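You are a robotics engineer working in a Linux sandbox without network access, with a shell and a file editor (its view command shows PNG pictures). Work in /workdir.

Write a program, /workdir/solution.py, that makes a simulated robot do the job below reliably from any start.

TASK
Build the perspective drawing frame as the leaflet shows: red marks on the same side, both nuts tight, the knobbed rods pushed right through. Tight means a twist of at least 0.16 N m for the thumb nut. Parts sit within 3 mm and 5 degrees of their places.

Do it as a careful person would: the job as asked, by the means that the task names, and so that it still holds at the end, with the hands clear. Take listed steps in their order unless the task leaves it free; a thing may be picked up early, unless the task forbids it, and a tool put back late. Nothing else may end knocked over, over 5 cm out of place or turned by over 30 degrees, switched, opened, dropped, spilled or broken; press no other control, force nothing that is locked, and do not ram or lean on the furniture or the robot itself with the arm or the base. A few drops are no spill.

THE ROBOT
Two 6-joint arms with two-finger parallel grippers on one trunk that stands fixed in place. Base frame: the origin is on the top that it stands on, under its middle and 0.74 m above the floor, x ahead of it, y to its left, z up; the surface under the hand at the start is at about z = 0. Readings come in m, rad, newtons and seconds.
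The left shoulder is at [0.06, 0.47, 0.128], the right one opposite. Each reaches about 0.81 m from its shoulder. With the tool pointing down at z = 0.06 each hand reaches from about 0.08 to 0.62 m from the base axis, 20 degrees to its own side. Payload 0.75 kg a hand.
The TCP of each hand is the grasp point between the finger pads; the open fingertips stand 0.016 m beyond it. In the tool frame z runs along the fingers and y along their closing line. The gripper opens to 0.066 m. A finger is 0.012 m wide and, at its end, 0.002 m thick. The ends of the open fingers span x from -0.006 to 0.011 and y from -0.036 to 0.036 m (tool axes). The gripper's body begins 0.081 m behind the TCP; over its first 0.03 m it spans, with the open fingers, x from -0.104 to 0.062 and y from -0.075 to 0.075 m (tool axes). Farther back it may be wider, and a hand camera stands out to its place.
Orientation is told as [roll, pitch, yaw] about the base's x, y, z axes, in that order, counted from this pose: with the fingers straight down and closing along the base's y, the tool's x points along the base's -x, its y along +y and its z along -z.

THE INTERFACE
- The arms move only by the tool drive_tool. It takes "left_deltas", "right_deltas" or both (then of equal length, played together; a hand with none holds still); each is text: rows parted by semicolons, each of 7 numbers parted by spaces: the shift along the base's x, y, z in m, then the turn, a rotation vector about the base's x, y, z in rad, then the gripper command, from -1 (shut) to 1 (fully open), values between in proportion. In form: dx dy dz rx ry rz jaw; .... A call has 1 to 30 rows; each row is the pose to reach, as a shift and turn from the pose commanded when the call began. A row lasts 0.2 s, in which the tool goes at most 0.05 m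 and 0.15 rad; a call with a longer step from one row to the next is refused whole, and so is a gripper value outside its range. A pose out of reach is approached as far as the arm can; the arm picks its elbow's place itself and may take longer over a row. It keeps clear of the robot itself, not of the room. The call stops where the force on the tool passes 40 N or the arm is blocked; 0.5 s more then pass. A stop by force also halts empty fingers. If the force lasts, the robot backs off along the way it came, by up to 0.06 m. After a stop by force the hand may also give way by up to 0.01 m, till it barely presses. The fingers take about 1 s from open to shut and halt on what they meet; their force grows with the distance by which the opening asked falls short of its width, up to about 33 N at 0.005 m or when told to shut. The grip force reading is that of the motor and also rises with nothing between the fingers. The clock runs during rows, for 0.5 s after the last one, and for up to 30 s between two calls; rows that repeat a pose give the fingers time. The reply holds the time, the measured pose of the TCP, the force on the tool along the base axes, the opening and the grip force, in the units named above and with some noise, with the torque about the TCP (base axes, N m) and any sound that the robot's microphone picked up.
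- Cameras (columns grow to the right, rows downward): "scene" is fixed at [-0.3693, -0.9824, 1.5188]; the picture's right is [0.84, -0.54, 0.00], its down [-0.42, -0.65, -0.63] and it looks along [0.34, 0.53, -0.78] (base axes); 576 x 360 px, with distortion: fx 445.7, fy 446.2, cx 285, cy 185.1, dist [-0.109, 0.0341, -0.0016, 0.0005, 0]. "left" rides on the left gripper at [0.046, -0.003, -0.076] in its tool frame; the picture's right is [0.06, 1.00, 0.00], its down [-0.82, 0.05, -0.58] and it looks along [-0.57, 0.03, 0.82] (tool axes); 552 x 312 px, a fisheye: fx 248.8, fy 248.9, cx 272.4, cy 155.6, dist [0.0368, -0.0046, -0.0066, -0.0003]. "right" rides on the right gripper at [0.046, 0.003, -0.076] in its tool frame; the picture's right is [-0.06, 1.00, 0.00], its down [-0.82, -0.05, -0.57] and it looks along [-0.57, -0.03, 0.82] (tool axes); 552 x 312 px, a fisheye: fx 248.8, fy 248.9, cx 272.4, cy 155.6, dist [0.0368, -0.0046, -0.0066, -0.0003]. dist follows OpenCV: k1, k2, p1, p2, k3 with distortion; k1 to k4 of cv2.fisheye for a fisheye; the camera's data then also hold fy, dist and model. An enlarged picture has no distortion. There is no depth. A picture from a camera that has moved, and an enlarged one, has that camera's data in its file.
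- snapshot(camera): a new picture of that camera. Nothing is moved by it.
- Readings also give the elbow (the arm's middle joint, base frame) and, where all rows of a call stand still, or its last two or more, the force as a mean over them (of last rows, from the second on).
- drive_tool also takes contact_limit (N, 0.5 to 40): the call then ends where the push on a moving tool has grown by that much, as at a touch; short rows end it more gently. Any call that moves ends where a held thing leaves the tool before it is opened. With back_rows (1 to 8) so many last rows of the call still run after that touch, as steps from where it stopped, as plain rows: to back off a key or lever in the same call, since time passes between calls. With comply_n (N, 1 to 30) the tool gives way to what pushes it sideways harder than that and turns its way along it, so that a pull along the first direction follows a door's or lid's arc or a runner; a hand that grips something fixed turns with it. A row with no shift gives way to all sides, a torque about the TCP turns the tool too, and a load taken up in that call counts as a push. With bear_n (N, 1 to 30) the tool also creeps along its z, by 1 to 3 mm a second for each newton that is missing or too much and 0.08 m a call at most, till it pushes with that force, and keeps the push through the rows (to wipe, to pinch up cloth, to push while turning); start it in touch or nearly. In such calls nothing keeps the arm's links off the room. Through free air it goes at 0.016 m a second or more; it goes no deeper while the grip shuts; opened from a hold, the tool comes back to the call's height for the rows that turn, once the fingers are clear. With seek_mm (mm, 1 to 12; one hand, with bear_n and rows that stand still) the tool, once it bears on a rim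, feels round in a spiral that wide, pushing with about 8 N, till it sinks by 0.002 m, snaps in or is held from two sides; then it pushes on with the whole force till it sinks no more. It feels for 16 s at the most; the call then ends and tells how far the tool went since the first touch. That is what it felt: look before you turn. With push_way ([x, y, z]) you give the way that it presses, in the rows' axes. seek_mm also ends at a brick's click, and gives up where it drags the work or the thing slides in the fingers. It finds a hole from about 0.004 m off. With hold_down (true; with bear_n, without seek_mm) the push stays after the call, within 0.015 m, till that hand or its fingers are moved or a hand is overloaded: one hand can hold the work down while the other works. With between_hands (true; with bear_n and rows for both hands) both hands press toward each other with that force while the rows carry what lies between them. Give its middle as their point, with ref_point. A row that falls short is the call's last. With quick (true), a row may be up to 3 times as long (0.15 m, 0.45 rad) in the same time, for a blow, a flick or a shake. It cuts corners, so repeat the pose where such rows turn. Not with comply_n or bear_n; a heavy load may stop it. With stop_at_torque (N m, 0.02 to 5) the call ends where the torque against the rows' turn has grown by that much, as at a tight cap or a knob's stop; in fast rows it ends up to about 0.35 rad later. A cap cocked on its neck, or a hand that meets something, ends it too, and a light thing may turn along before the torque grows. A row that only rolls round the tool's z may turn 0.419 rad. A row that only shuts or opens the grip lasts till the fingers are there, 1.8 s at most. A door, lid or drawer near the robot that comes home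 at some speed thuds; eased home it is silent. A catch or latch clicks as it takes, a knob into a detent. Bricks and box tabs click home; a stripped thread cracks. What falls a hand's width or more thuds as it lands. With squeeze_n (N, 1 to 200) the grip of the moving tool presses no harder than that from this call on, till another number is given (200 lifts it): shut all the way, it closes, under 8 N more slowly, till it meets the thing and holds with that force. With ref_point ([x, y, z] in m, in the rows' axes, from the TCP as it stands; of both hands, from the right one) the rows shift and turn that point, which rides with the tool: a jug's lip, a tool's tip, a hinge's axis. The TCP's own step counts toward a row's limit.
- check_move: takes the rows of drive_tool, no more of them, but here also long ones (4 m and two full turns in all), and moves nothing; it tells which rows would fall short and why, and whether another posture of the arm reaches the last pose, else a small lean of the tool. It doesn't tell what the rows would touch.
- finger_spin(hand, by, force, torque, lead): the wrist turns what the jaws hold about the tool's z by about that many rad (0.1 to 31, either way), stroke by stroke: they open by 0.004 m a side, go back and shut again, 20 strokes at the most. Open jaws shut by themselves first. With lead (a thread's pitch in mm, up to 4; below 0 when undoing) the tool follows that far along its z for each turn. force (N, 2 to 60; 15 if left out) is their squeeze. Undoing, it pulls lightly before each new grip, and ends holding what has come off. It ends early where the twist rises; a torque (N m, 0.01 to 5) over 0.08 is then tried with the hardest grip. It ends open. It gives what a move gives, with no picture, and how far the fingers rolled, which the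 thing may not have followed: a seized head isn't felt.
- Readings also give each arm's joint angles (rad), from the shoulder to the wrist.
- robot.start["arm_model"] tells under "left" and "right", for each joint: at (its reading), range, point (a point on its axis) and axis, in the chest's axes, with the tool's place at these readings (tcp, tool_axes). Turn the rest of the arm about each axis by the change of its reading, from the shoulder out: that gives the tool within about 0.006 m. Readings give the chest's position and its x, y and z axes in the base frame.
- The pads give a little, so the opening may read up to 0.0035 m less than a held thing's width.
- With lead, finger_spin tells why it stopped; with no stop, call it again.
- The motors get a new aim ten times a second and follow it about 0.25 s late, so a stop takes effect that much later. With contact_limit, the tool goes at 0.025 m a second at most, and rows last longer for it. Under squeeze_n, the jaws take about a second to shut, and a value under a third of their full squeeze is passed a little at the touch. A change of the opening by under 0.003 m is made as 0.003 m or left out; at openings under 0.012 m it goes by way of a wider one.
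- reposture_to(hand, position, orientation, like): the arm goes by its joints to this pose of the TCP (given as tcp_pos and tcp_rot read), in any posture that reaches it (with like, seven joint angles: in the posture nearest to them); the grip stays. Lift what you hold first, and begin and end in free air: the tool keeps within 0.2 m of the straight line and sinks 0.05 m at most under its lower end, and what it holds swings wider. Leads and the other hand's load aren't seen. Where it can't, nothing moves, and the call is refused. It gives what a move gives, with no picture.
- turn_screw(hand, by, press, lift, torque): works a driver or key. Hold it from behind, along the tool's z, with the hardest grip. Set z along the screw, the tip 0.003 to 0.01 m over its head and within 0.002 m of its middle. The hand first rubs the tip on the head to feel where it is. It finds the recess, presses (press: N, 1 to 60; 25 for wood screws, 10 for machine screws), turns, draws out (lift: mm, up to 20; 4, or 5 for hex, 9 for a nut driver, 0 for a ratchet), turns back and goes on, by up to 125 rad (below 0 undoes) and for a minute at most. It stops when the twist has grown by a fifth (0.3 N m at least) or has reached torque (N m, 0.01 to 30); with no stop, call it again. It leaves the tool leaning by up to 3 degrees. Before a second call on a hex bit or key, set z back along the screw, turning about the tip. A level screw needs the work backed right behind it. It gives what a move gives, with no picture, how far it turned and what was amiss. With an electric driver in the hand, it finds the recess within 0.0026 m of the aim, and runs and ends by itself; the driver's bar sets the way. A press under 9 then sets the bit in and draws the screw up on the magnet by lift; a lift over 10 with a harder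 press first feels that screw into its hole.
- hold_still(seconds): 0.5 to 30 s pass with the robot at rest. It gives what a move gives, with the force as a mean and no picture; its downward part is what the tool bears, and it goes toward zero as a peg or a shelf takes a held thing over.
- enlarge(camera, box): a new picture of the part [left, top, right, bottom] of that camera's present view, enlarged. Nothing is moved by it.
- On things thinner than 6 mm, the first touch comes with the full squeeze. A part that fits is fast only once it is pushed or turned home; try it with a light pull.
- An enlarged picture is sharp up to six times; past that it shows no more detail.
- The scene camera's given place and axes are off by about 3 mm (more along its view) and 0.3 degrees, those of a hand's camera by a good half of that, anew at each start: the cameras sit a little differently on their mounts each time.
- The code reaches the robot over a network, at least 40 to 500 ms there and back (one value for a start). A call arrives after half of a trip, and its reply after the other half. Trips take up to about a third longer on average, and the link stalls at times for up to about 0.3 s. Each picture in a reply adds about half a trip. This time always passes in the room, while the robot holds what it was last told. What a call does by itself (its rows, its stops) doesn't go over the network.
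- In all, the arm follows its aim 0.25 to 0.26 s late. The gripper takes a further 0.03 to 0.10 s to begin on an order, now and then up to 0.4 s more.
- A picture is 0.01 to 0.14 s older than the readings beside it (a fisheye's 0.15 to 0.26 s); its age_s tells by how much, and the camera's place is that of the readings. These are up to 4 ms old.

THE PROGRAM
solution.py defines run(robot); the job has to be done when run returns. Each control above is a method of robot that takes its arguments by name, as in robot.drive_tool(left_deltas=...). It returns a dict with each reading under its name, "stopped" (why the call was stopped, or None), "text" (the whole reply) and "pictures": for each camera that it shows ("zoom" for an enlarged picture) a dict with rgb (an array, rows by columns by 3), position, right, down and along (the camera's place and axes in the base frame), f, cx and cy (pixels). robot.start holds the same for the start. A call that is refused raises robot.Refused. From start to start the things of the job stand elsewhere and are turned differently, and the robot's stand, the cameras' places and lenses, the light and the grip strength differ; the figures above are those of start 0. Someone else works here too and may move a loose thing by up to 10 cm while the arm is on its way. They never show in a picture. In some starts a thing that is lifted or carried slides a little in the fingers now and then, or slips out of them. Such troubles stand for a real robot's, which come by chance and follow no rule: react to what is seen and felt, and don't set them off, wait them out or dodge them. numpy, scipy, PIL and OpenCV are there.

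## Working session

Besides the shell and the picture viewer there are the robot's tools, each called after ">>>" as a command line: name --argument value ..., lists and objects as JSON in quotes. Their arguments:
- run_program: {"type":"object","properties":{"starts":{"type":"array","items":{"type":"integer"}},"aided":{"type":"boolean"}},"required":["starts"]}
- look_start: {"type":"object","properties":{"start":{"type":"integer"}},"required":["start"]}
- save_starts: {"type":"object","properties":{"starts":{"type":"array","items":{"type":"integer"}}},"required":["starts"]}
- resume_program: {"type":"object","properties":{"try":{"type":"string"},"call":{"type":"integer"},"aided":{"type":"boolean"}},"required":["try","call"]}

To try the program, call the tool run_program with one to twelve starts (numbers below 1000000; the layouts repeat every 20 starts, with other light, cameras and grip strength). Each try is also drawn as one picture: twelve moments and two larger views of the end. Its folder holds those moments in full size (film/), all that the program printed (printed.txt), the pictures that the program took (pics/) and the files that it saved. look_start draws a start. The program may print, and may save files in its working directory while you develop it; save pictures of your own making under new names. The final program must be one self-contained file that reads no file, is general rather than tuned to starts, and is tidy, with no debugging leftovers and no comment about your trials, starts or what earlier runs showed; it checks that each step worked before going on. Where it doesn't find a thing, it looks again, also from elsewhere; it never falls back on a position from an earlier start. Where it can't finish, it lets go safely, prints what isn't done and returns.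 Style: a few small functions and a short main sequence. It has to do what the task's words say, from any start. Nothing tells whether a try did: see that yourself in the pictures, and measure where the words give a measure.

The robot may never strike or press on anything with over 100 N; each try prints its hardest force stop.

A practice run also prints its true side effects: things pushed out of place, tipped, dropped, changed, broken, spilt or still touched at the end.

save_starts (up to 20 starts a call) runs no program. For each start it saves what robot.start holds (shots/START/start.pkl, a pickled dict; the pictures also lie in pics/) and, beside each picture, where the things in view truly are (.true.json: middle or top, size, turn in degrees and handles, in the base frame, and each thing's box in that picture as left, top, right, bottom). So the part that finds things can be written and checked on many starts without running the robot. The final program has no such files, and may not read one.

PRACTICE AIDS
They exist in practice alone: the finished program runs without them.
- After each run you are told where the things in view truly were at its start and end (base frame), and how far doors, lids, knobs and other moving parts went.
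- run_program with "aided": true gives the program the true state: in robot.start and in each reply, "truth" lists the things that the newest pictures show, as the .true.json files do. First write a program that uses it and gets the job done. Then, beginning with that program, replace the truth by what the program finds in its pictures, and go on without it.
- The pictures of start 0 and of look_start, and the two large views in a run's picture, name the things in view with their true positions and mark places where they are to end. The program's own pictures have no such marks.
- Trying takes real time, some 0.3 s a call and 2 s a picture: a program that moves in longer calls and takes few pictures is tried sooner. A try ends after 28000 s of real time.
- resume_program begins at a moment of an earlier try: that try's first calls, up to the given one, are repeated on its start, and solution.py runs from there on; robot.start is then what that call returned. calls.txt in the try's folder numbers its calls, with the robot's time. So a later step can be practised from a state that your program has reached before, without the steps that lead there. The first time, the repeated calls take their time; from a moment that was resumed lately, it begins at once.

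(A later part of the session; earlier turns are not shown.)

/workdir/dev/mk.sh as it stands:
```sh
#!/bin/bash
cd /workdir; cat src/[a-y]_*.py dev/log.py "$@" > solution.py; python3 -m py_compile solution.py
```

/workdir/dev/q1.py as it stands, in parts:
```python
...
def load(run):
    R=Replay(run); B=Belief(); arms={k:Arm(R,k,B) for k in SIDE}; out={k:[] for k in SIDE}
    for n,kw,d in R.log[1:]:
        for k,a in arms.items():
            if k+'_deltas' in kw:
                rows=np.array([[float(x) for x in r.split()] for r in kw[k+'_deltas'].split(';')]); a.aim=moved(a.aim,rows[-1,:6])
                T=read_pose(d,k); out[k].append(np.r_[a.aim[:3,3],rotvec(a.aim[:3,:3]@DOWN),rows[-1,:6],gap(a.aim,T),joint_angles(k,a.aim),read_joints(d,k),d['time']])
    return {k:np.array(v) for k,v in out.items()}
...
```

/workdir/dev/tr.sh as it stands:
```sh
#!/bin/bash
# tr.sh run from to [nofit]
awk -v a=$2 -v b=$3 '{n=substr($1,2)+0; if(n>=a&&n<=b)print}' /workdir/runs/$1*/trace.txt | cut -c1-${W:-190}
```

```bash
cd /workdir; cat src/e_vision.py
```

```text
# ---------------------------------------------------------------- pictures

TABLE = ((-0.05, -0.62), (0.78, 0.62))


def camera_pose(picture):
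    u, _, vt = np.linalg.svd(np.column_stack([picture[k] for k in ("right", "down", "along")]))
    return pose(u @ vt, picture["position"])


class View:
    """An enlarged picture (free of distortion), and the state of the hand whose camera took it."""

    def __init__(self, picture, camera):
        self.camera, self.joints, self.jaws = camera, camera.parent.q, camera.parent.shape
        self.f, self.mid = picture["f"], np.array([picture["cx"], picture["cy"]])
        self.rgb = np.asarray(picture["rgb"])
        self.size = np.array(self.rgb.shape[1::-1])
        self.tone = tones(cv2.GaussianBlur(self.rgb.astype(np.float32), (0, 0), 0.8))
        self.maps = {}

    def recall(self):
        """Set the model of the hand as it stood when the picture was taken."""
        self.camera.parent.read(self.joints)
        self.camera.parent.shape = self.jaws

    @property
    def eye(self):
        return self.camera.world[:3, 3]

    def project(self, points):
        q = apply(inv(self.camera.world), points)
        return q[..., :2] / np.maximum(q[..., 2:], 1e-4) * self.f + self.mid

    def inside(self, pixels, margin=2):
        return ((pixels > margin) & (pixels < self.size - 1 - margin)).all(-1)

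    def edge_maps(self, blur):
        """For eight slants, at half size: how near an edge of that slant is, within blur pixels."""
        if not self.maps:
            tone = cv2.GaussianBlur(self.tone, (0, 0), 0.8)
            gx, gy = (cv2.Sobel(tone, cv2.CV_32F, 1 - k, k, scale=0.25) for k in (0, 1))
            xx, xy, yy = (gx * gx).sum(-1), (gx * gy).sum(-1), (gy * gy).sum(-1)
            size, slant = np.hypot(xx - yy, 2 * xy) ** 0.5, np.arctan2(2 * xy, xx - yy)
            size = np.maximum(size - cv2.blur(size, (9, 9)) - 0.012, 0)
            self.maps[0] = [(255 * size / (size + 0.03) * np.clip(3 * np.cos(slant - k * math.pi / 4) - 1.8, 0, 1))
                            .astype(np.uint8) for k in range(8)]
        if blur not in self.maps:
            disc = cv2.getStructuringElement(cv2.MORPH_ELLIPSE, (blur // 2 * 2 + 1,) * 2)
            self.maps[blur] = np.array([cv2.GaussianBlur(cv2.dilate(m, disc), (0, 0), 0.4 * blur)[::2, ::2]
                                        for m in self.maps[0]])
        return self.maps[blur] / np.float32(255)


def tones(rgb):
    """Brightness and two colour axes, on a scale where shade matters little."""
    r, g, b = np.moveaxis(np.log(rgb + 14), -1, 0)
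    return np.stack([(r + g + b) / 3, 2.0 * (r - g), 1.2 * (g - b)], -1).astype(np.float32)


def sample(image, pixels):
    shape = pixels.shape[:-1]
    maps = pixels.reshape(shape[0], -1, 2).astype(np.float32)
    return cv2.remap(image, maps, None, cv2.INTER_LINEAR, borderMode=cv2.BORDER_REPLICATE).reshape(*shape, -1)


def along_lines(lines, count):
    """Points spread along lines, each with its tangent and dark side; and the line of each."""
    index = np.repeat(np.arange(len(lines)), count)
    part = (np.arange(len(index)) - np.repeat(np.cumsum(count) - count, count) + 0.5) / count[index]
    a, b = lines[index, :3], lines[index, 3:6]
    return np.column_stack([a + (b - a) * part[:, None], unit(b - a), lines[index, 12:]]), index


def edge_points(view, body, others, spacing=5.0):
    """Points on the body's visible edges: place, tangent and dark side in its own axes, and weight."""
    T = body.world
    eye = apply(inv(T), view.eye)
    lines = body.shape.edges(eye)
    span = np.linalg.norm(view.project(apply(T, lines[:, :3])) - view.project(apply(T, lines[:, 3:6])), axis=1)
    count = np.clip(np.round(span / spacing), 1, 60).astype(int)
    table, index = along_lines(lines, count)
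    table = np.column_stack([table, np.minimum(span / count / spacing, 1)[index]])
    table = table[view.inside(view.project(apply(T, table[:, :3])))]
    table = table[~body.shape.hides(eye, table[:, :3], -0.15 * MM)]
    for other in others:
        if other is not body and len(table):
            back = inv(other.world)
            near = table[:, :3] + unit(eye - table[:, :3]) * 2 * MM
            table = table[~other.shape.hides(apply(back, view.eye), apply(back @ T, near), 0.3 * MM)]
    return table


def image_edges(view, body, table):
    """World points, pixels, picture normals and signs toward the dark side of edge points."""
    T = body.world
    points = apply(T, table[:, :3])
    pixels = view.project(points)
    along = unit(view.project(apply(T, table[:, :3] + 1e-4 * table[:, 3:6])) - pixels)
    normal = along[:, ::-1] * (1, -1)
    dark = np.sign(((view.project(apply(T, table[:, :3] + 1e-4 * table[:, 6:9])) - pixels) * normal).sum(1))
    return points, pixels, normal, dark * table[:, 6:9].any(1)


def edge_strength(view, pixels, normal, dark, reach):
    """How much the picture changes across each edge point, for shifts along its normal."""
    steps = np.arange(-reach - 2, reach + 3)
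    line = pixels[:, None] + normal[:, None] * steps[None, :, None]
    along = (normal[:, ::-1] * (-1, 1))[:, None]
    tone = sum(sample(view.tone, line + along * k) for k in (-1.5, 0, 1.5)) / 3
    change = tone[:, 2:] - tone[:, :-2]
    light = np.exp(tone[..., 0])
    light = (light[:, 2:] - light[:, :-2]) / cv2.blur(light, (7, 1))[:, 1:-1]
    strength = np.sqrt(light ** 2 + (change[..., 1:] ** 2).sum(-1))
    return np.where(light * dark[:, None] > 0, 0, strength)


def nearest_edges(strength, spread):
    """Offset and weight of the likeliest edge on each line of strengths."""
    left, mid, right = strength[:, :-2], strength[:, 1:-1], strength[:, 2:]
    reach = mid.shape[1] // 2
    exact = np.arange(-reach, reach + 1) + np.clip(0.5 * (right - left) / np.maximum(2 * mid - left - right, 1e-6), -0.5, 0.5)
    worth = np.where((mid >= left) & (mid > right) & (mid > 0.04), mid / (mid + 0.1), 0)
    best = np.argmax(worth * np.exp(-0.5 * (exact / spread) ** 2), 1)
    rows = np.arange(len(mid))
    return exact[rows, best], worth[rows, best]


def pixel_rates(view, body, points, free):
    """How the pixels of the body's points move as each free body shifts and turns in its own axes."""
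    C = view.camera.world
    q = apply(inv(C), points)
    pull = (C[:3, :2].T[None] - (q[:, :2] / q[:, 2:])[:, :, None] * C[:3, 2]) * (view.f / q[:, 2])[:, None, None]
    blocks = []
    for other in free:
        T = other.world
        sign = (other in body.chain()) - (other in view.camera.chain())
        blocks += [sign * pull @ T[:3, :3], sign * np.cross((points - T[:3, 3])[:, None], pull) @ T[:3, :3]]
    return np.concatenate(blocks, -1)


def slants(normal):
    return np.round(np.arctan2(normal[..., 1], normal[..., 0]) / math.pi * 8).astype(int) % 8


def best_apart(draws, scores, scale, count):
    """The best of the draws, no two of them within one step of the scale."""
    order, best = draws[np.argsort(-scores)[:20 * count]], []
    while len(order) and len(best) < count:
        best.append(order[0])
        order = order[np.linalg.norm((order - order[0]) / scale, axis=1) > 1]
    return np.array(best)


# ---------------------------------------------------------------- searching a picture for a shape

def template(shape, rest, count=64):
    """Points along the edges that a resting shape shows from above and around: place, tangent and two faces of each."""
    found = []
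    for eye in apply(inv(rest), [(0, 0, 5), (3, 3, 5), (3, -3, 5), (-3, 3, 5), (-3, -3, 5)]):
        lines = shape.edges(eye)
        length = np.linalg.norm(np.cross(lines[:, 3:6] - lines[:, :3], unit(eye)), axis=1) * np.where(lines[:, 12:].any(1), 2, 1)
        table, index = along_lines(lines, np.round(length / length.sum() * 600).astype(int))
        found.append(np.c_[table[:, :6], lines[index, 6:12]][~shape.hides(eye, table[:, :3], -0.15 * MM)])
    found = np.vstack(found)
    found = found[np.linspace(0, len(found) - 1, count).astype(int)].reshape(-1, 4, 3) @ rest[:3, :3].T
    found[:, 0] += rest[:3, 3]
    return found


def open_maps(view, blur, covers):
    """Edge maps that count for half where known things cover the picture, and are neutral at its rim."""
    maps = view.edge_maps(blur)
    cover = np.zeros(maps.shape[1:], np.uint8)
    for points in covers.corners:
        if apply(inv(view.camera.world), points)[:, 2].min() > 0.004:
            cv2.fillConvexPoly(cover, cv2.convexHull(np.round(view.project(points) / 2).astype(np.int32)), 1)
    maps[:, cover > 0] = 0.04 + maps[:, cover > 0] / 2
    maps[:, [0, -1]] = maps[:, :, [0, -1]] = 0.12
    return maps


def edge_scores(view, maps, edges, spots):
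    """The mean of the edge maps along those edges that face the camera, for each spot (x, y, yaw)."""
    back, scores = inv(view.camera.world), []
    for part in np.array_split(spots, len(spots) // 1000 + 1):
        c, s, none = np.cos(part[:, 2]), np.sin(part[:, 2]), np.zeros(len(part))
        R = back[:3, :3] @ np.array([[c, -s, none], [s, c, none], [none, none, none + 1]]).transpose(2, 0, 1)
        q, tangent, *faces = (R.astype(np.float32) @ vectors for vectors in edges.transpose(1, 2, 0).astype(np.float32))
        q += apply(back, part * (1, 1, 0))[:, :, None]
        xy = q[:, :2] / np.maximum(q[:, 2:], 0.01)
        along = tangent[:, :2] - xy * tangent[:, 2:]
        u, v = (np.clip((xy[:, k] * view.f + view.mid[k]) / 2, 0, maps.shape[2 - k] - 1).astype(np.int32) for k in (0, 1))
        slant = np.round(np.arctan2(-along[:, 0], along[:, 1]) * (8 / math.pi)).astype(np.int32) & 7
        weight = np.hypot(along[:, 0], along[:, 1]) * (np.minimum(*((q * face).sum(1) for face in faces)) < 0)
        scores.append((maps[slant, v, u] * weight).sum(1) / (weight.sum(1) + 1))
    return np.concatenate(scores)


def sightings(view, shape, rest, covers, yaws, count=3):
    """The likeliest poses, with scores, at which the shape rests in the picture."""
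    edges = template(shape, rest)
    points = edges[:, 0]
    radius = np.linalg.norm(points[:, :2], axis=1).max()
    pixel = (view.eye[2] - points[:, 2].mean()) / view.f
    blurs = (20, 14, 8) if radius > 60 * pixel else (8, 5, 3)
    scale, rng = np.array([1, 1, 1 / radius]) * pixel, np.random.default_rng(0)
    step = 0.8 * blurs[0] * scale
    grid = np.mgrid[TABLE[0][0]:TABLE[1][0]:step[0], TABLE[0][1]:TABLE[1][1]:step[1]].reshape(2, -1).T
    grid = grid[view.inside(view.project(np.c_[grid, np.full(len(grid), points[:, 2].mean())]), -0.3 * radius / pixel)]
    grid = grid[~covers.hides(view.eye, np.c_[grid, np.full(len(grid), points[:, 2].min() + 2 * MM)], 0)]
    spots = np.array([np.c_[grid, np.full(len(grid), yaw)] for yaw in np.arange(*yaws, step[2])]).reshape(-1, 3)
    if not len(spots):
        return []
    for blur in blurs + blurs[-1:]:
        maps = open_maps(view, blur, covers)
        scores = edge_scores(view, maps, edges[::3 if blur == blurs[0] else 1], spots)
        best = best_apart(spots, scores, 1.2 * blur * scale, 100)
        spots = np.repeat(best, 30, 0)
        spots += rng.normal(size=spots.shape) * 0.35 * blur * scale * (np.arange(len(spots)) % 30 > 0)[:, None]
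    best = best_apart(best, edge_scores(view, maps, edges, best), np.array([0.4 * radius, 0.4 * radius, 0.8]), count)
    return [(score, flat(*spot) @ rest) for score, spot in zip(edge_scores(view, maps, edges, best), best)]


# ---------------------------------------------------------------- fitting a shape to a picture

def spread(shift_mm, turn_deg):
    """A pose covariance from the spreads along and about a body's own axes."""
    return np.diag(np.maximum(np.r_[np.broadcast_to(shift_mm, 3) * MM, np.broadcast_to(turn_deg, 3) * DEG], 1e-5) ** 2)


class Fit:
    """Moves the free bodies, within their joint covariance, till the body's edges meet the picture's."""

    def __init__(self, view, body, free, cov, others):
        self.view, self.body, self.free, self.others = view, body, free, others
        self.first = [b.T for b in free]
        self.cov, self.prior = cov, np.linalg.inv(cov)
        self.seen, self.share = 0.0, 0.0

    def place(self, poses):
        for body, T in zip(self.free, poses):
            body.T = T

    def nudge(self, change):
        self.place([b.T @ twist(d) for b, d in zip(self.free, change.reshape(-1, 6))])

    def gone(self):
        return np.concatenate([gap(np.eye(4), inv(T) @ b.T) for T, b in zip(self.first, self.free)])

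    def refine(self, reaches):
        for step, reach in enumerate(reaches):
            if step % 2 == 0:
                table = edge_points(self.view, self.body, self.others)
            if not len(table):
                self.seen, self.share = 0.0, 0.0
                break
            points, pixels, normal, dark = image_edges(self.view, self.body, table)
            offset, worth = nearest_edges(edge_strength(self.view, pixels, normal, dark, reach), 0.6 * reach)
            weight = table[:, 9] * np.where(dark != 0, 2.0, 1.0)
            self.seen = weight.sum()
            close = np.clip(0.3 * MM * self.view.f / np.linalg.norm(points - self.view.eye, axis=1), 1.3, 2.4)
            self.share = weight[(worth > 0) & (np.abs(offset) < close)].sum() / max(self.seen, 12)
            J = (pixel_rates(self.view, self.body, points, self.free) * normal[:, :, None]).sum(1)
            gone, change = self.gone(), np.zeros(len(self.prior))
            for scale in (0.6 * reach, 0.35 * reach, 0.25 * reach):
                w = worth * weight / (1 + ((offset - J @ change) / max(scale, 0.6)) ** 2) ** 2 / max(0.5 * reach, 1.5) ** 2
                self.cov = np.linalg.inv(J.T @ (J * w[:, None]) + self.prior)
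                change = self.cov @ (J.T @ (w * offset) - self.prior @ gone)
            self.nudge(change)
        return self

    def guesses(self, count):
        """Changes of the free poses, drawn from their covariance, under which many edges meet edges."""
        table = edge_points(self.view, self.body, self.others, 9.0)
        if len(table) < 4:
            return []
        points, pixels, normal, dark = image_edges(self.view, self.body, table)
        slant, weight = slants(normal), table[:, 9] * np.where(dark != 0, 3.0, 1.0)
        root = np.linalg.cholesky(np.linalg.inv(self.prior))
        effect = pixel_rates(self.view, self.body, points, self.free).reshape(-1, len(root)) @ root
        _, gain, ways = np.linalg.svd(effect / math.sqrt(len(table)), full_matrices=False)
        if gain[0] < 2.0:
            return []
        gain, ways, rng = gain[:6] + 1e-9, ways[:6], np.random.default_rng(0)
        draws = rng.normal(size=(3000, 6)) * 1.3 * np.clip(gain / 4, 0, 1)
        for blur in [b for b in (14, 8, 5) if b < gain[0]] + [3, 2]:
            maps = self.view.edge_maps(blur)
            at = pixels + (draws @ ways @ effect.T).reshape(len(draws), -1, 2)
            at = np.clip(at / 2, 0, np.array(maps.shape[:0:-1]) - 1).astype(int)
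            scores = maps[slant, at[..., 1], at[..., 0]] @ weight / weight.sum() - 0.004 * (draws ** 2).sum(1)
            best = best_apart(draws, scores, max(0.8 * blur, 3) / gain, 30)
            draws = np.repeat(best, 50, 0)
            jitter = rng.normal(size=draws.shape) * np.minimum(0.45 * blur / gain, 0.6) * np.clip(gain / 2, 0, 1)
            draws = draws + jitter * (np.arange(len(draws)) % 50 > 0)[:, None]
        return list(best[:count] @ ways @ root.T)

    def search(self, count=3):
        """Refine from the present poses and from a few good guesses, and keep the best."""
        results = []
        for change in [np.zeros(len(self.prior))] + self.guesses(count):
            self.place(self.first)
            self.nudge(change)
            gone = self.refine((7, 5, 3, 2)).gone()
            results.append((self.share - 0.002 * gone @ self.prior @ gone, [b.T for b in self.free]))
        self.place(max(results, key=lambda r: r[0])[1])
        return self.refine((3, 2, 2))


def swing_to_tip(view, rod, pivot):
    """Swing a rod that points away from the camera about a pivot, till its tip is where its colour ends in the picture."""
    along = np.linspace(0.06, -0.06, 400)
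    line = apply(rod.world, along[:, None] * Z)
    colour = sample(view.tone, view.project(line)[:, None])[:, 0] * (0.3, 1, 1)
    unlike = np.linalg.norm(colour - np.median(colour[:80], axis=0), axis=1)
    level = np.median(unlike[-120:]) / 2
    if level > 0.06 and view.inside(view.project(line[[0, -1]])).all():
        ray = unit(line[np.argmax(np.cumsum(np.sign(level - unlike)))] - view.eye)
        axis, rim = rod.world[:3, 2], apply(rod.world, 5 * MM * Z)
        rim = rim + 2.5 * MM * unit(np.cross(axis, np.cross(view.eye - rim, axis)))
        R = swing(rim - pivot, view.eye + ray * ((rim - view.eye) @ ray) - pivot)
        rod.T = inv(rod.parent.world) @ pose(R, pivot - R @ pivot) @ rod.world


class Belief:
    """The joint covariance of all that pictures can correct: the bodies' poses and the arms' errors."""

    def __init__(self):
        self.cov, self.slots = np.zeros((0, 0)), {}

    def reset(self, body, cov):
        if body not in self.slots:
            self.slots[body] = slice(len(self.cov), len(self.cov) + len(cov))
            self.cov = block_diag(self.cov, cov)
        slot = self.slots[body]
        self.cov[slot], self.cov[:, slot] = 0, 0
        self.cov[slot, slot] = cov

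    def loosen(self, body, cov):
        self.cov[self.slots[body], self.slots[body]] += cov

    def rates(self, free):
        rates = np.zeros((6 * len(free), len(self.cov)))
        for k, body in enumerate(free):
            rates[6 * k:6 * k + 6, self.slots[body]] = body.rates()
        return rates

    def fit(self, view, body, others, least):
        """Fit the body to the picture, and take the result in if at least this share of its edges is found."""
        free = [b for b in dict.fromkeys(view.camera.chain() + body.chain()) if b in self.slots]
        rates = self.rates(free)
        prior = rates @ self.cov @ rates.T + block_diag(*[b.jitter for b in free])
        fit = Fit(view, body, free, prior, others).search()
        gone, fit.result = fit.gone(), inv(view.camera.world) @ body.world
        fit.place(fit.first)
        if fit.share >= least:
            gain = self.cov @ rates.T @ fit.prior
            self.cov = self.cov - gain @ (prior - fit.cov) @ gain.T
            self.cov = (self.cov + self.cov.T) / 2
            for thing, slot in self.slots.items():
                thing.correct(gain[slot] @ gone)
        return fit
```

```bash
cd /workdir; cat src/c_shape.py; cat dev/trace.py dev/log.py
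```

```text
# ---------------------------------------------------------------- shapes

class Shape:
    """Edges and solids of a rigid part, built from measures in millimetres."""

    def __init__(self):
        self.lines, self.tubes, self.solids, self.corners, self.skin = [], [], [], [], np.zeros((0, 3))

    def solid(self, points):
        points = np.array(points, float) * MM
        hull = ConvexHull(points)
        self.corners.append(points)
        self.solids.append(np.unique(hull.equations.round(7), axis=0))
        ribs = points[np.unique(np.sort(hull.simplices[:, [0, 1, 1, 2, 2, 0]].reshape(-1, 2)), axis=0)]
        skin = np.vstack([points] + [np.linspace(a, b, int(norm(b - a) / 0.006) + 2) for a, b in ribs])
        self.skin = np.vstack([self.skin, skin[np.unique(np.round(skin / 0.004), axis=0, return_index=True)[1]]])
        return self

    def add(self, other, T):
        """Take in another shape that stands at this pose."""
        R = T[:3, :3]
        self.lines += [np.r_[apply(T, l[:6].reshape(2, 3)).ravel(), (l[6:].reshape(3, 3) @ R.T).ravel()] for l in other.lines]
        self.tubes += [np.r_[apply(T, t[:6].reshape(2, 3)).ravel(), t[6:]] for t in other.tubes]
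        self.corners += [apply(T, points) for points in other.corners]
        self.solids += [planes @ inv(T) for planes in other.solids]
        self.skin = np.vstack([self.skin, apply(T, other.skin)])
        return self

    def line(self, a, b, face, other=None, dark=(0, 0, 0)):
        """An edge between two faces; dark points to the side of a hole."""
        other = face if other is None else other
        self.lines.append(np.r_[np.multiply(a, MM), np.multiply(b, MM), face, other, dark])
        return self

    def block(self, lo, hi):
        return self.solid(list(itertools.product(*zip(lo, hi))))

    def box(self, lo, hi, skip=lambda mid: False):
        self.block(lo, hi)
        for k, (s, t) in itertools.product(range(3), itertools.product((0, 1), repeat=2)):
            i, j = (k + 1) % 3, (k + 2) % 3
            a, b = np.array(lo, float), np.array(hi, float)
            a[i] = b[i] = (lo, hi)[s][i]
            a[j] = b[j] = (lo, hi)[t][j]
            if not skip((a + b) / 2):
                self.line(a, b, np.eye(3)[i] * (2 * s - 1), np.eye(3)[j] * (2 * t - 1))
        return self

    def outline(self, points, face, hole=False, walls=False):
        points = np.array(points, float)
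        mid = points.mean(0)
        for a, b in zip(points, np.roll(points, -1, 0)):
            inward = unit(np.cross(face, b - a))
            inward *= np.sign(inward @ (mid - a))
            self.line(a, b, face, -inward if walls else None, inward * hole)
        return self

    def slot(self, x, y, z, wide, deep):
        corners = [(x + i * wide / 2, y + j * deep / 2, z) for i, j in ((-1, -1), (1, -1), (1, 1), (-1, 1))]
        return self.outline(corners, Z, hole=True)

    def ring(self, mid, face, radius, hole=False, walls=False):
        return self.outline(circle(mid, face, radius, 16, 1.013), face, hole, walls)

    def tube(self, a, b, ra, rb=None):
        rb = ra if rb is None else rb
        axis = unit(np.subtract(b, a))
        self.tubes.append(np.r_[a, b, ra, rb] * MM)
        return self.solid(np.vstack([circle(a, axis, ra, 10), circle(b, axis, rb, 10)]))

    def edges(self, eye):
        """The lines that face a camera at eye, with the outlines of round bodies."""
        found = list(self.lines)
        for tube in self.tubes:
            a, b, ra, rb = tube[:3], tube[3:6], tube[6], tube[7]
            axis = unit(b - a)
            off = eye - a - axis * ((eye - a) @ axis)
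            c = (ra + (rb - ra) * ((eye - a) @ axis) / norm(b - a)) / max(norm(off), 1e-6)
            if abs(c) < 0.8:
                for side in (-1, 1):
                    n = unit(off) * c + side * math.sqrt(1 - c * c) * unit(np.cross(axis, off))
                    look = unit(eye - a)
                    found.append(np.r_[a + n * ra, b + n * rb, look, look, 0, 0, 0])
        found = np.array(found).reshape(-1, 15)
        look = unit(eye - (found[:, :3] + found[:, 3:6]) / 2)
        facing = np.maximum((found[:, 6:9] * look).sum(1), (found[:, 9:12] * look).sum(1))
        return found[facing > 0.12]

    def hides(self, eye, points, margin):
        """Which of the points lie behind this shape, seen from eye."""
        hidden = np.zeros(len(points), bool)
        rays = points - eye
        for planes in self.solids:
            start = planes[:, :3] @ eye + planes[:, 3] - margin
            if start.max() < 0:
                continue
            rate = rays @ planes[:, :3].T
            rate[np.abs(rate) < 1e-12] = 1e-12
            t = -start / rate
            enter = np.where(rate < 0, t, 0).max(1)
            leave = np.where(rate > 0, t, 1).min(1)
            hidden |= np.maximum(enter, 0) < np.minimum(leave, 1)
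        return hidden

    def bounds(self):
        return np.array([[f(points, 0) for points in self.corners] for f in (np.min, np.max)])

    def distance(self, points, cap):
        """About how far the nearest of the points is from the solids, up to cap; below zero inside."""
        lo, hi = self.bounds[0] - cap, self.bounds[1] + cap
        points = points[((points > lo.min(0)) & (points < hi.max(0))).all(1)]
        if len(points):
            for k in np.flatnonzero(((lo < points.max(0)) & (hi > points.min(0))).all(1)):
                cap = min(cap, (self.solids[k][:, :3] @ points.T + self.solids[k][:, 3:]).max(0).min())
        return cap

    def apart(self, other, T, cap):
        """About how far this shape is from another that stands at this pose."""
        return other.distance(apply(inv(T), self.skin), self.distance(apply(T, other.skin), cap))


def circle(mid, axis, radius, count, grow=1.0):
    u = unit(np.cross(axis, X if abs(axis[0]) < 0.9 else Y))
    v = np.cross(axis, u)
    t = np.arange(count)[:, None] * 2 * math.pi / count
    return np.asarray(mid, float) + radius * grow * (np.cos(t) * u + np.sin(t) * v)


class Body:
    """Something with a pose, in the world or riding on a parent."""

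    jitter = np.zeros((6, 6))

    def __init__(self, name, shape=None, T=None, parent=None):
        self.name, self.shape, self.parent = name, shape, parent
        self.T = np.eye(4) if T is None else T

    @property
    def world(self):
        return self.T if self.parent is None else self.parent.world @ self.T

    def chain(self):
        return [self] + (self.parent.chain() if self.parent else [])

    def attach(self, parent):
        self.T = self.world if parent is None else inv(parent.world) @ self.world
        self.parent = parent

    def rates(self):
        return np.eye(6)

    def correct(self, change):
        self.T = self.T @ twist(change)

# ---- development tracing
import traceback, os
TR=open('trace.txt','w'); ST=dict(n=0,L=None,view=None,drawn=[],t0=time.process_time())
def note(*a):
    print(f"[{len(ST['L'].log)-1} {ST['L'].last['time']:.0f}s]",*a,file=TR,flush=True)
def f1(v,k=1e3): return '('+' '.join(f'{x*k:.1f}' for x in v)+')'
def d6(d): return f1(d[:3])+f1(d[3:],1/DEG)
def overlay():
    v=ST['view']
    if v is None: return
    im=np.ascontiguousarray((255*(v.rgb[...,::-1]/255)**0.75).astype(np.uint8))
    for px,good in ST['drawn']:
        for p,g in zip(px,good): cv2.circle(im,(int(round(p[0])),int(round(p[1]))),0 if g else 1,(0,255,0) if g else (0,0,255),-1)
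    cv2.putText(im,str(v.call),(4,18),0,0.6,(0,255,255),2); cv2.imwrite(f'o{v.call:04d}.jpg',im,[1,88]); ST['view']=None; ST['drawn']=[]
_pic=Arm.picture
def pic_(self,point,half):
    overlay(); v=_pic(self,point,half); v.call=len(ST['L'].log)-1; ST['view']=v; return v
Arm.picture=pic_
_bfit=Belief.fit
def bfit_(self,view,body,others,least):
    before=inv(view.camera.world)@body.world; f=_bfit(self,view,body,others,least)
    c=body.shape.skin.mean(0); d=np.r_[view.camera.world[:3,:3]@(apply(f.result,c)-apply(before,c)),view.camera.world[:3,:3]@gap(before,f.result)[3:]]
    if f.seen>0 or view is ST['view']: note(f'   fit@{view.call} {body.name} {f.share:.2f}x{f.seen:.0f} moved {d6(d)}','' if f.share>=least else 'REJECTED')
    if view is ST['view']:
        b=Body('b',body.shape,view.camera.world@f.result); t=edge_points(view,b,[o for o in others if o is not body])
        if len(t):
            _,px,n,dk=image_edges(view,b,t); off,w=nearest_edges(edge_strength(view,px,n,dk,2),1.2); ST['drawn'].append((px,(w>0)&(np.abs(off)<1.5)))
    return f
Belief.fit=bfit_
Fitting.off=property(lambda s:apply(inv(s.goal)@s.part.world,s.tip)-s.tip)
_res=Arm.resume
def res_(self):
    a=self.reply; _res(self); note('   resume',self.side[0],d6(gap(read_pose(a,self.side),read_pose(self.reply,self.side))),'REFUSED' if a is self.reply else '','OUT OF REACH' if 'out of reach' in a['text'] else '')
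Arm.resume=res_
_lsq=least_squares
def least_squares(*a,**k):
    r=_lsq(*a,**k)
    if norm(r.fun)>0.001: note('   limit',f1(r.fun[:3]),f1(r.fun[3:],20/DEG),r.active_mask)
    return r
_follow=Arm.follow
def follow_(self,joints,push=None,**o):
    r=_follow(self,joints,push,**o); T=arm_frames(self.side,joints[-1])[0]
    note(f'   {self.side[0]} n{len(joints)} to {f1(T[:3,3])} miss {d6(gap(T,self.hand.T))} F{f1(self.force,1)} op {self.opening*1e3:.1f}','sag('+' '.join(f'{v*1e3:.0f}' for v in self.sag)+')' if push is None else 'push',r or ''); return r
Arm.follow=follow_
def traced(owner,name,show=lambda *a,**k:'',after=lambda r,*a,**k:None):
    f=getattr(owner,name) if owner else globals()[name]
    def g(*a,**k):
        s=show(*a,**k)
        if s is not None: note(name,s)
        try: r=f(*a,**k)
        except Trouble as e: note('TROUBLE in',name,e); raise
        s=after(r,*a,**k)
        if s is not None: note(name,'->',s)
        return r
    setattr(owner,name,g) if owner else globals().__setitem__(name,g)
def where(t): return f'{t.name} {f1(t.middle)} yaw {yaw_of(t.world)/DEG:.1f} z {f1(t.world[:3,2],1)}'
def tilt_(h): return round(math.copysign(angle(h.pose[:3,2],-Z),-h.pose[2,0])/DEG)
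traced(None,'fetch',lambda w,p,c:f'{where(p)} by {c.arm.side} tilt {tilt_(c.hold)} w {c.hold.width*1e3:.0f} cost {c.cost:.1f} cpu {time.process_time()-ST["t0"]:.0f}',lambda r,w,p,c:f'opening {c.arm.opening*1e3:.1f}')
traced(None,'put_down',lambda w,a,g:f1(g[:3,3]))
traced(None,'push_board',lambda w,b,s:f'{s.side} {f1(s.track[0][:2])} {s.track[0][2]/DEG:.0f} to {f1(s.track[-1][:2])} {s.track[-1][2]/DEG:.0f} at {f1(s.spot[:3,3])} pusher {[np.allclose(p,s.pusher) for p in PUSHERS].index(True)} cpu {time.process_time()-ST["t0"]:.0f}',lambda r,w,b,s:f'{f1(b.T[:2,3])} {yaw_of(b.T)/DEG:.0f}')
traced(None,'install',lambda w,n,*a,**k:dump(w) or '===== '+n,lambda r,*a,**k:'done')
traced(Search,'finds',lambda *a,**k:None,lambda r,s,*a,**k:where(s.thing) if r else f'{s.thing.name} NOT FOUND')
traced(None,'recover',lambda w,keep:f'keep={keep}')
traced(None,'bring_board',lambda w:dump(w) or '=====')
traced(None,'true_up',lambda w:dump(w) or '=====')
traced(None,'push_home',lambda w,p,*a:p.name)
traced(Search,'stays',lambda *a:None,lambda r,s:None if r else s.thing.name+' GONE')
traced(Fitting,'enter',lambda f,*a:None,lambda r,f,m:f'{m*1e3:.0f} {r} {f1(f.off)}')
traced(Fitting,'wiggle',lambda f,*a:f'{a} at {f1(f.off)}')
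traced(Fitting,'press_home',lambda f,*a:None,lambda r,f:f'{r} {f1(f.off)}')
_stt=swing_to_tip
def swing_to_tip(view,rod,pivot):
    a=rod.world; _stt(view,rod,pivot); note('   tip swung',f1(rod.world[:3,3]-a[:3,3]))
for C in (Fitting,Threading): traced(C,'peck',lambda f,*a:None,lambda r,f,m,a:f'{f.part.name} aside {f1(a)} {r} {f1(f.off)}')
traced(Threading,'press_home',lambda f,*a:None,lambda r,f:f'{r} {f1(f.off)}')
traced(Fitting,'back_out',lambda f:f1(f.off))
traced(Fitting,'look',lambda *a:None,lambda r,f,*a:f'{r} off {f1(f.off)}{f1(gap(np.eye(4),inv(f.goal)@f.part.world)[3:],1/DEG)}')
import io, base64, zlib, sys
class _P(pickle.Pickler):
    def persistent_id(s,o):
        if o is ST['L']: return ('robot',)
        if isinstance(o,type) and o.__name__ in globals() and globals()[o.__name__] is o: return ('class',o.__name__)
        if isinstance(o,Kind): return ('kind',next(n for n,k in KINDS.items() if k is o))
        if isinstance(o,Shape): return ('shape',next((n for n,k in KINDS.items() if k.shape is o),None))
        if isinstance(o,dict) and 'pictures' in o: return ('reply',)
class _U(pickle.Unpickler):
    def persistent_load(s,p):
        return {'robot':lambda:ST['L'],'class':lambda:globals()[p[1]],'kind':lambda:KINDS[p[1]],'shape':lambda:KINDS[p[1]].shape if p[1] else robot_shape(),'reply':lambda:ST['L'].start}[p[0]]()
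def dump(w):
    if ST['L'].log[-1][0]!='drive_tool': w.arms[0].grip(w.arms[0].jaw)
    b=io.BytesIO(); _P(b).dump((w,LENS_DATA,ST['L'].base+len(ST['L'].log)-1)); open(f"state{ST['L'].base+len(ST['L'].log)-1:04d}.b64",'wb').write(base64.b64encode(zlib.compress(b.getvalue())))
STATE=None
def old_state(w):
    w.in_work=getattr(w,'in_work',None)
    for a in w.arms: a.sag_doubt=getattr(a,'sag_doubt',1.0)
    for step in itertools.islice(steps(w),sum(t.__dict__.get('built',0) for t in w.things)):
        min((t for t in w.named(step[0]) if t.__dict__.get('built')),key=lambda t:norm(t.T[:3,3]-step[1].pose[:3,3])).seat=step[1]
def main(L): _run(L)
def resumed(w): build(w); persist(w,true_up); withdraw(w)
_run=run
def run(robot):
    global LENS_DATA
    L=ST['L']=Log(robot); L.base=0
    try:
        if STATE:
            w,LENS_DATA,L.base=_U(io.BytesIO(zlib.decompress(base64.b64decode(STATE[min(STATE,key=lambda t:abs(t-robot.start['time']))])))).load()
            L.start={**robot.start,'pictures':{k:{**v,'rgb':np.zeros((312,552,3))} for k,v in LENS_DATA.items()}}; [setattr(t,'seat',t.__dict__.get('seat')) for t in w.things]; old_state(w); w.now()
            try: resumed(w)
            except Trouble as t: print('Not done:',t)
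        else:
            LENS_DATA={s:{k:v for k,v in robot.start['pictures'][s].items() if k!='rgb'} for s in SIDE}; main(L)
    except Exception: traceback.print_exc(); traceback.print_exc(file=TR)
    finally: overlay(); L.save(); note('cpu',time.process_time()-ST['t0']); TR.close()

import pickle, time
class Log:
    def __init__(s,robot):
        s.robot=robot; s.log=[]; s.start=s.last=robot.start; s.Refused=robot.Refused; s.add('start',{},robot.start)
    def add(s,name,kw,r):
        d={k:v for k,v in r.items() if k!='pictures'}
        d['pictures']={c:{k:v for k,v in p.items() if k!='rgb'} for c,p in r.get('pictures',{}).items()}
        s.log.append((name,kw,d))
        if 'left_tcp_pos' in r: s.last=r
    def __getattr__(s,name):
        f=getattr(s.robot,name)
        def g(**kw):
            r=f(**kw); s.add(name,kw,r); return r
        return g
    def save(s): pickle.dump(s.log,open('log.pkl','wb'))
def text(rows): return "; ".join(" ".join(f"{v:.5f}" for v in r) for r in rows)
def tool(p,yaw=0,tilt=0): return pose(rot(Z*yaw)@rot(-Y*tilt)@DOWN,p)
np.set_printoptions(precision=1,suppress=True,linewidth=200)
BOARDS=[[0.271, -0.028], [0.309, 0.025], [0.334, -0.016], [0.384, 0.043], [0.226, 0.078], [0.342, 0.003], [0.361, -0.023], [0.247, 0.069], [0.371, -0.044], [0.308, 0.022], [0.252, 0.072], [0.238, 0.032], [0.331, -0.044], [0.27, 0.011], [0.189, 0.087], [0.205, 0.03], [0.171, 0.011], [0.357, -0.127], [0.287, 0.029], [0.384, -0.003]]
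def layout(robot):
    b=[t['centre'][:2] for t in robot.start['truth'] if 'board' in t['name']][0]
    return int(np.argmin(np.linalg.norm(np.array(BOARDS)-b,axis=1)))
```

```bash
cd /workdir; cp -r src /tmp/src_035; python3 - <<'E'
import pickle
L=pickle.load(open('runs/034_start312/log.pkl','rb'))
last=None
for k,(n,kw,r) in enumerate(L[735:800]):
    for t in r.get('truth') or []:
        if 'post' in t['name']:
            s=str({a:b for a,b in t.items() if a not in('box','boxes')})
            if s!=last: print(735+k,s[:300])
            last=s
E
W=150 dev/tr.sh 034_start312 736 742 | head -12;  W=150 dev/tr.sh 034_start303 55 61 | head; cat src/g_room.py | sed -n 1,70p
```

```text
735 {'name': 'sight post', 'centre': [0.422, 0.343, 0.031], 'size': [0.022, 0.016, 0.061], 'yaw': 24.0, 'tilt': 0, 'foot_top_z': [0.0, 0.061]}
739 {'name': 'sight post', 'centre': [0.422, 0.342, 0.031], 'size': [0.022, 0.016, 0.061], 'yaw': 24.0, 'tilt': 1, 'foot_top_z': [0.0, 0.061]}
740 {'name': 'sight post', 'centre': [0.422, 0.343, 0.07], 'size': [0.022, 0.016, 0.061], 'yaw': 24.0, 'tilt': 1, 'foot_top_z': [0.039, 0.1]}
741 {'name': 'sight post', 'centre': [0.175, -0.071, 0.036], 'size': [0.022, 0.016, 0.061], 'yaw': -173.0, 'tilt': 90, 'foot_top_z': [0.025, 0.047]}
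784 {'name': 'sight post', 'centre': [0.176, -0.07, 0.036], 'size': [0.022, 0.016, 0.061], 'yaw': -47.0, 'tilt': 90, 'foot_top_z': [0.025, 0.047]}
785 {'name': 'sight post', 'centre': [0.176, -0.071, 0.075], 'size': [0.022, 0.016, 0.061], 'yaw': -54.0, 'tilt': 90, 'foot_top_z': [0.064, 0.086]}
786 {'name': 'sight post', 'centre': [0.196, -0.013, 0.098], 'size': [0.022, 0.016, 0.061], 'yaw': 41.0, 'tilt': 5, 'foot_top_z': [0.066, 0.129]}
787 {'name': 'sight post', 'centre': [0.194, -0.001, 0.097], 'size': [0.022, 0.016, 0.061], 'yaw': 44.0, 'tilt': 0, 'foot_top_z': [0.067, 0.128]}
789 {'name': 'sight post', 'centre': [0.188, 0.0, 0.065], 'size': [0.022, 0.016, 0.061], 'yaw': 45.0, 'tilt': 0, 'foot_top_z': [0.034, 0.095]}
790 {'name': 'sight post', 'centre': [0.188, -0.001, 0.056], 'size': [0.022, 0.016, 0.061], 'yaw': 46.0, 'tilt': 0, 'foot_top_z': [0.025, 0.086]}
[736 1679s]    l n9 to (426.7 342.3 89.0) miss (-0.9 0.1 -0.1)(0.1 0.0 -0.3) F(0.3 -0.4 2.0) op 33.4 sag(-3 -4 3 0 -2 -0) 
[737 1679s]    fit@737 post 1.00x226 moved (0.3 0.2 -0.5)(-0.0 -0.0 -0.3) 
[738 1683s]    l n15 to (426.9 342.4 54.0) miss (-0.8 -1.6 -1.8)(-0.1 0.2 -0.1) F(-0.2 -0.1 1.2) op 33.4 sag(-1 -1 4 3 -4 -0) 
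[739 1684s] fetch -> opening 15.3
[740 1687s]    l n7 to (426.3 341.1 91.9) miss (-0.1 0.4 -1.0)(0.2 0.2 -0.1) F(-0.3 0.0 -3.4) op 15.3 sag(-1 1 3 3 -2 -0) 
[742 1697s]    resume l (-0.5 -0.3 -0.4)(0.0 0.2 -0.0)  
[742 1697s]    l n32 to (137.3 4.9 107.2) miss (18.2 -11.7 62.3)(-9.4 -3.4 2.7) F(-0.1 0.2 -0.8) op 0.0 sag(0 0 0 0 0 0) stopped in row 30 (left hand)
[742 1697s] TROUBLE in install the left arm was stopped: stopped in row 30 (left hand): the held thing left the tool; the commanded pose is now the me
[742 1697s] recover keep=True
[55 196s]    r n15 to (180.9 -238.0 21.0) miss (-0.7 0.5 0.1)(0.1 0.1 0.1) F(-0.1 1.1 1.9) op 51.9 sag(0 0 -4 2 6 -2) 
[56 198s] fetch -> opening 33.6
[57 200s]    r n7 to (179.9 -238.1 60.0) miss (-0.1 -1.2 -2.4)(-0.4 0.1 -0.4) F(-0.2 -0.9 -4.0) op 33.6 sag(0 4 -2 2 3 -2) 
[57 200s] put_down (170.0 -250.0 0.0)
[58 204s]    r n14 to (170.1 -250.1 61.1) miss (0.3 -0.5 -0.3)(0.0 -0.2 -0.2) F(2.0 3.2 -1.9) op 33.6 sag(0 3 1 2 3 2) 
[59 204s]    fit@59 board 0.00x0 moved (0.0 0.0 0.0)(0.0 0.0 0.0) REJECTED
[59 204s]    fit@59 rail 0.89x252 moved (-0.2 0.1 0.9)(0.1 0.3 -0.1) 
[61 209s]    resume r (0.2 -0.3 0.0)(-0.1 -0.1 0.0)  
[61 209s]    r n10 to (170.3 -250.1 28.3) miss (0.0 0.6 3.5)(0.2 -0.2 0.5) F(0.2 -0.9 -1.2) op 0.0 sag(0 0 0 0 0 0) stopped in row 11 (right hand): th
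[61 209s] TROUBLE in put_down the right arm was stopped: stopped in row 11 (right hand): the held thing left the tool; the commanded pose is now the m


# ---------------------------------------------------------------- keeping clear

ROOMY = 0.022
SWEEP = np.array([0.5, 0.5, 0.45, 0.25, 0.3, 0.15])
WANDER = np.array([0.25, 0.3, 0.35, 0.2, 0.3, 0.4])


def merged(bodies, frame=np.eye(4)):
    shape = Shape()
    for body in bodies:
        shape.add(body.shape, frame @ body.world)
    return shape


def sweep(a, b):
    """About how far the hand goes between two sets of joint angles."""
    return norm((b - a) * SWEEP)


def path_length(path):
    return sum(map(sweep, path, path[1:]))


class Room:
    """What an arm has to keep clear of."""

    def __init__(self, side, bodies):
        self.side, self.shape = side, merged(bodies)

    def clearance(self, tool, q):
        T, joints, _ = arm_frames(self.side, q)
        forearm = self.shape.distance(np.linspace(joints[2], joints[3], 8), ROOMY + 0.04) - 0.04
        return self.shape.apart(tool, T, min(forearm, (tool.skin @ T[2, :3]).min() + T[2, 3]))

    def waypoints(self, start, goal, rng):
        """Joint angles worth passing: above and behind both ends, then ever farther from the straight way."""
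        for height, end in itertools.product((0.03, 0.06, 0.1, 0.15), (start, goal)):
            T = arm_frames(self.side, end)[0]
            yield from joint_angles(self.side, np.array([shift(Z * height) @ T, T @ shift(-Z * height)]))
        for count in range(1000):
            yield start + (goal - start) * rng.uniform(-0.1, 1.1) + rng.normal(size=6) * WANDER * rng.uniform(0.2, 1 + count / 400)

    def route(self, tool, start, goal, ramp):
        """Joint angles to pass on the way. The hand keeps farther off things, by ramp, the farther it is from both ends."""
        ends = [(q, self.clearance(tool, q) - 0.002) for q in (start, goal)]

        def free(q):
            return self.clearance(tool, q) >= min([ROOMY - 0.002] + [c + ramp * max(sweep(q, end) - 0.02, 0) for end, c in ends])

        def open_leg(a, b):
            return all(free(q) for q in rng.permutation(np.linspace(a, b, int(sweep(a, b) / 0.008) + 3)[1:-1]))

        def link(paths, q):
            nearest = sorted((path + [q] for path in paths), key=path_length)
            return next((path for path in nearest[:3] + nearest[3::len(nearest) // 4 + 1] if open_leg(*path[-2:])), None)

        rng, trees, found = np.random.default_rng(0), ([[start]], [[goal]]), []
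        if open_leg(start, goal):
            return [start, goal]
        for q in self.waypoints(start, goal, rng):
            if within_limits(q, 0.08) and free(q):
                links = [link(paths, q) for paths in trees]
                for paths, path in zip(trees, links):
                    paths += [path] if path else []
                found += [links[0] + links[1][-2::-1]] if all(links) else []
            if len(found) >= 6:
                break
        return min(found, key=lambda path: path_length(path) + 0.05 * len(path), default=None)
```

```bash
cd /workdir; ls runs/035_start324/pics | head -5; ls runs/035_start324/pics | wc -l; du -sh runs/035_start324 runs; df -h /workdir | tail -1; cat dev/rs.py; ls dev; grep -n "zoom\|enlarge" runs/035_start324/calls.txt | head -3 | cut -c1-160
```

```text
000_left.json
000_left.png
000_right.json
000_right.png
000_scene.json
324
80M	runs/035_start324
4.3G	runs
/dev/vda        252G  5.8G   76G   8% /
"""rs.py run:state ... [scripts]: build a solution that resumes at those states"""
import sys,glob,subprocess,os
os.chdir('/workdir'); S={}
for a in sys.argv[1:]:
    if ':' in a:
        run,n=a.split(':'); d=glob.glob(f'runs/{run}*')[0]
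        t=[float(l.split()[1]) for l in open(d+'/calls.txt') if l.split()[0]==n][0]; S[t]=open(f'{d}/state{int(n):04d}.b64').read(); print(os.path.basename(d),n,t)
open('/tmp/state.py','w').write(f'STATE={S!r}\n')
subprocess.run(['dev/mk.sh','dev/trace.py','/tmp/state.py']+[a for a in sys.argv[1:] if ':' not in a])
b1.py
b2.py
b3.py
base.py
bo.sh
cover.py
d1.py
draw.py
e.py
explore.py
fr.py
fr2.py
fr3.py
fr4.py
fr5.py
j1.py
k1.py
k2.py
k3.py
lay.py
lib0.py
log.py
ly.py
ly2.py
m1.py
m2.py
m3.py
m4.py
mk.sh
mock.py
mont.py
moves.py
n1.py
nuts.py
ov.sh
p1.py
pl.py
pl2.py
q0.py
q1.py
q2.py
q3.py
rec.py
rs.py
s1.py
sb.py
sb2.py
sb3.py
sheet.py
slips.py
sum.sh
sv.py
t1.py
tr.sh
trace.py
tru.py
tru2.py
tw.py
util.py
v1.py
v2.py
views.py
x1.py
x2.py
x3.py
x4.py
x5.py
x6.py
x7.py
7:7 16.6 s enlarge
9:9 20.6 s enlarge
10:10 20.8 s enlarge
```

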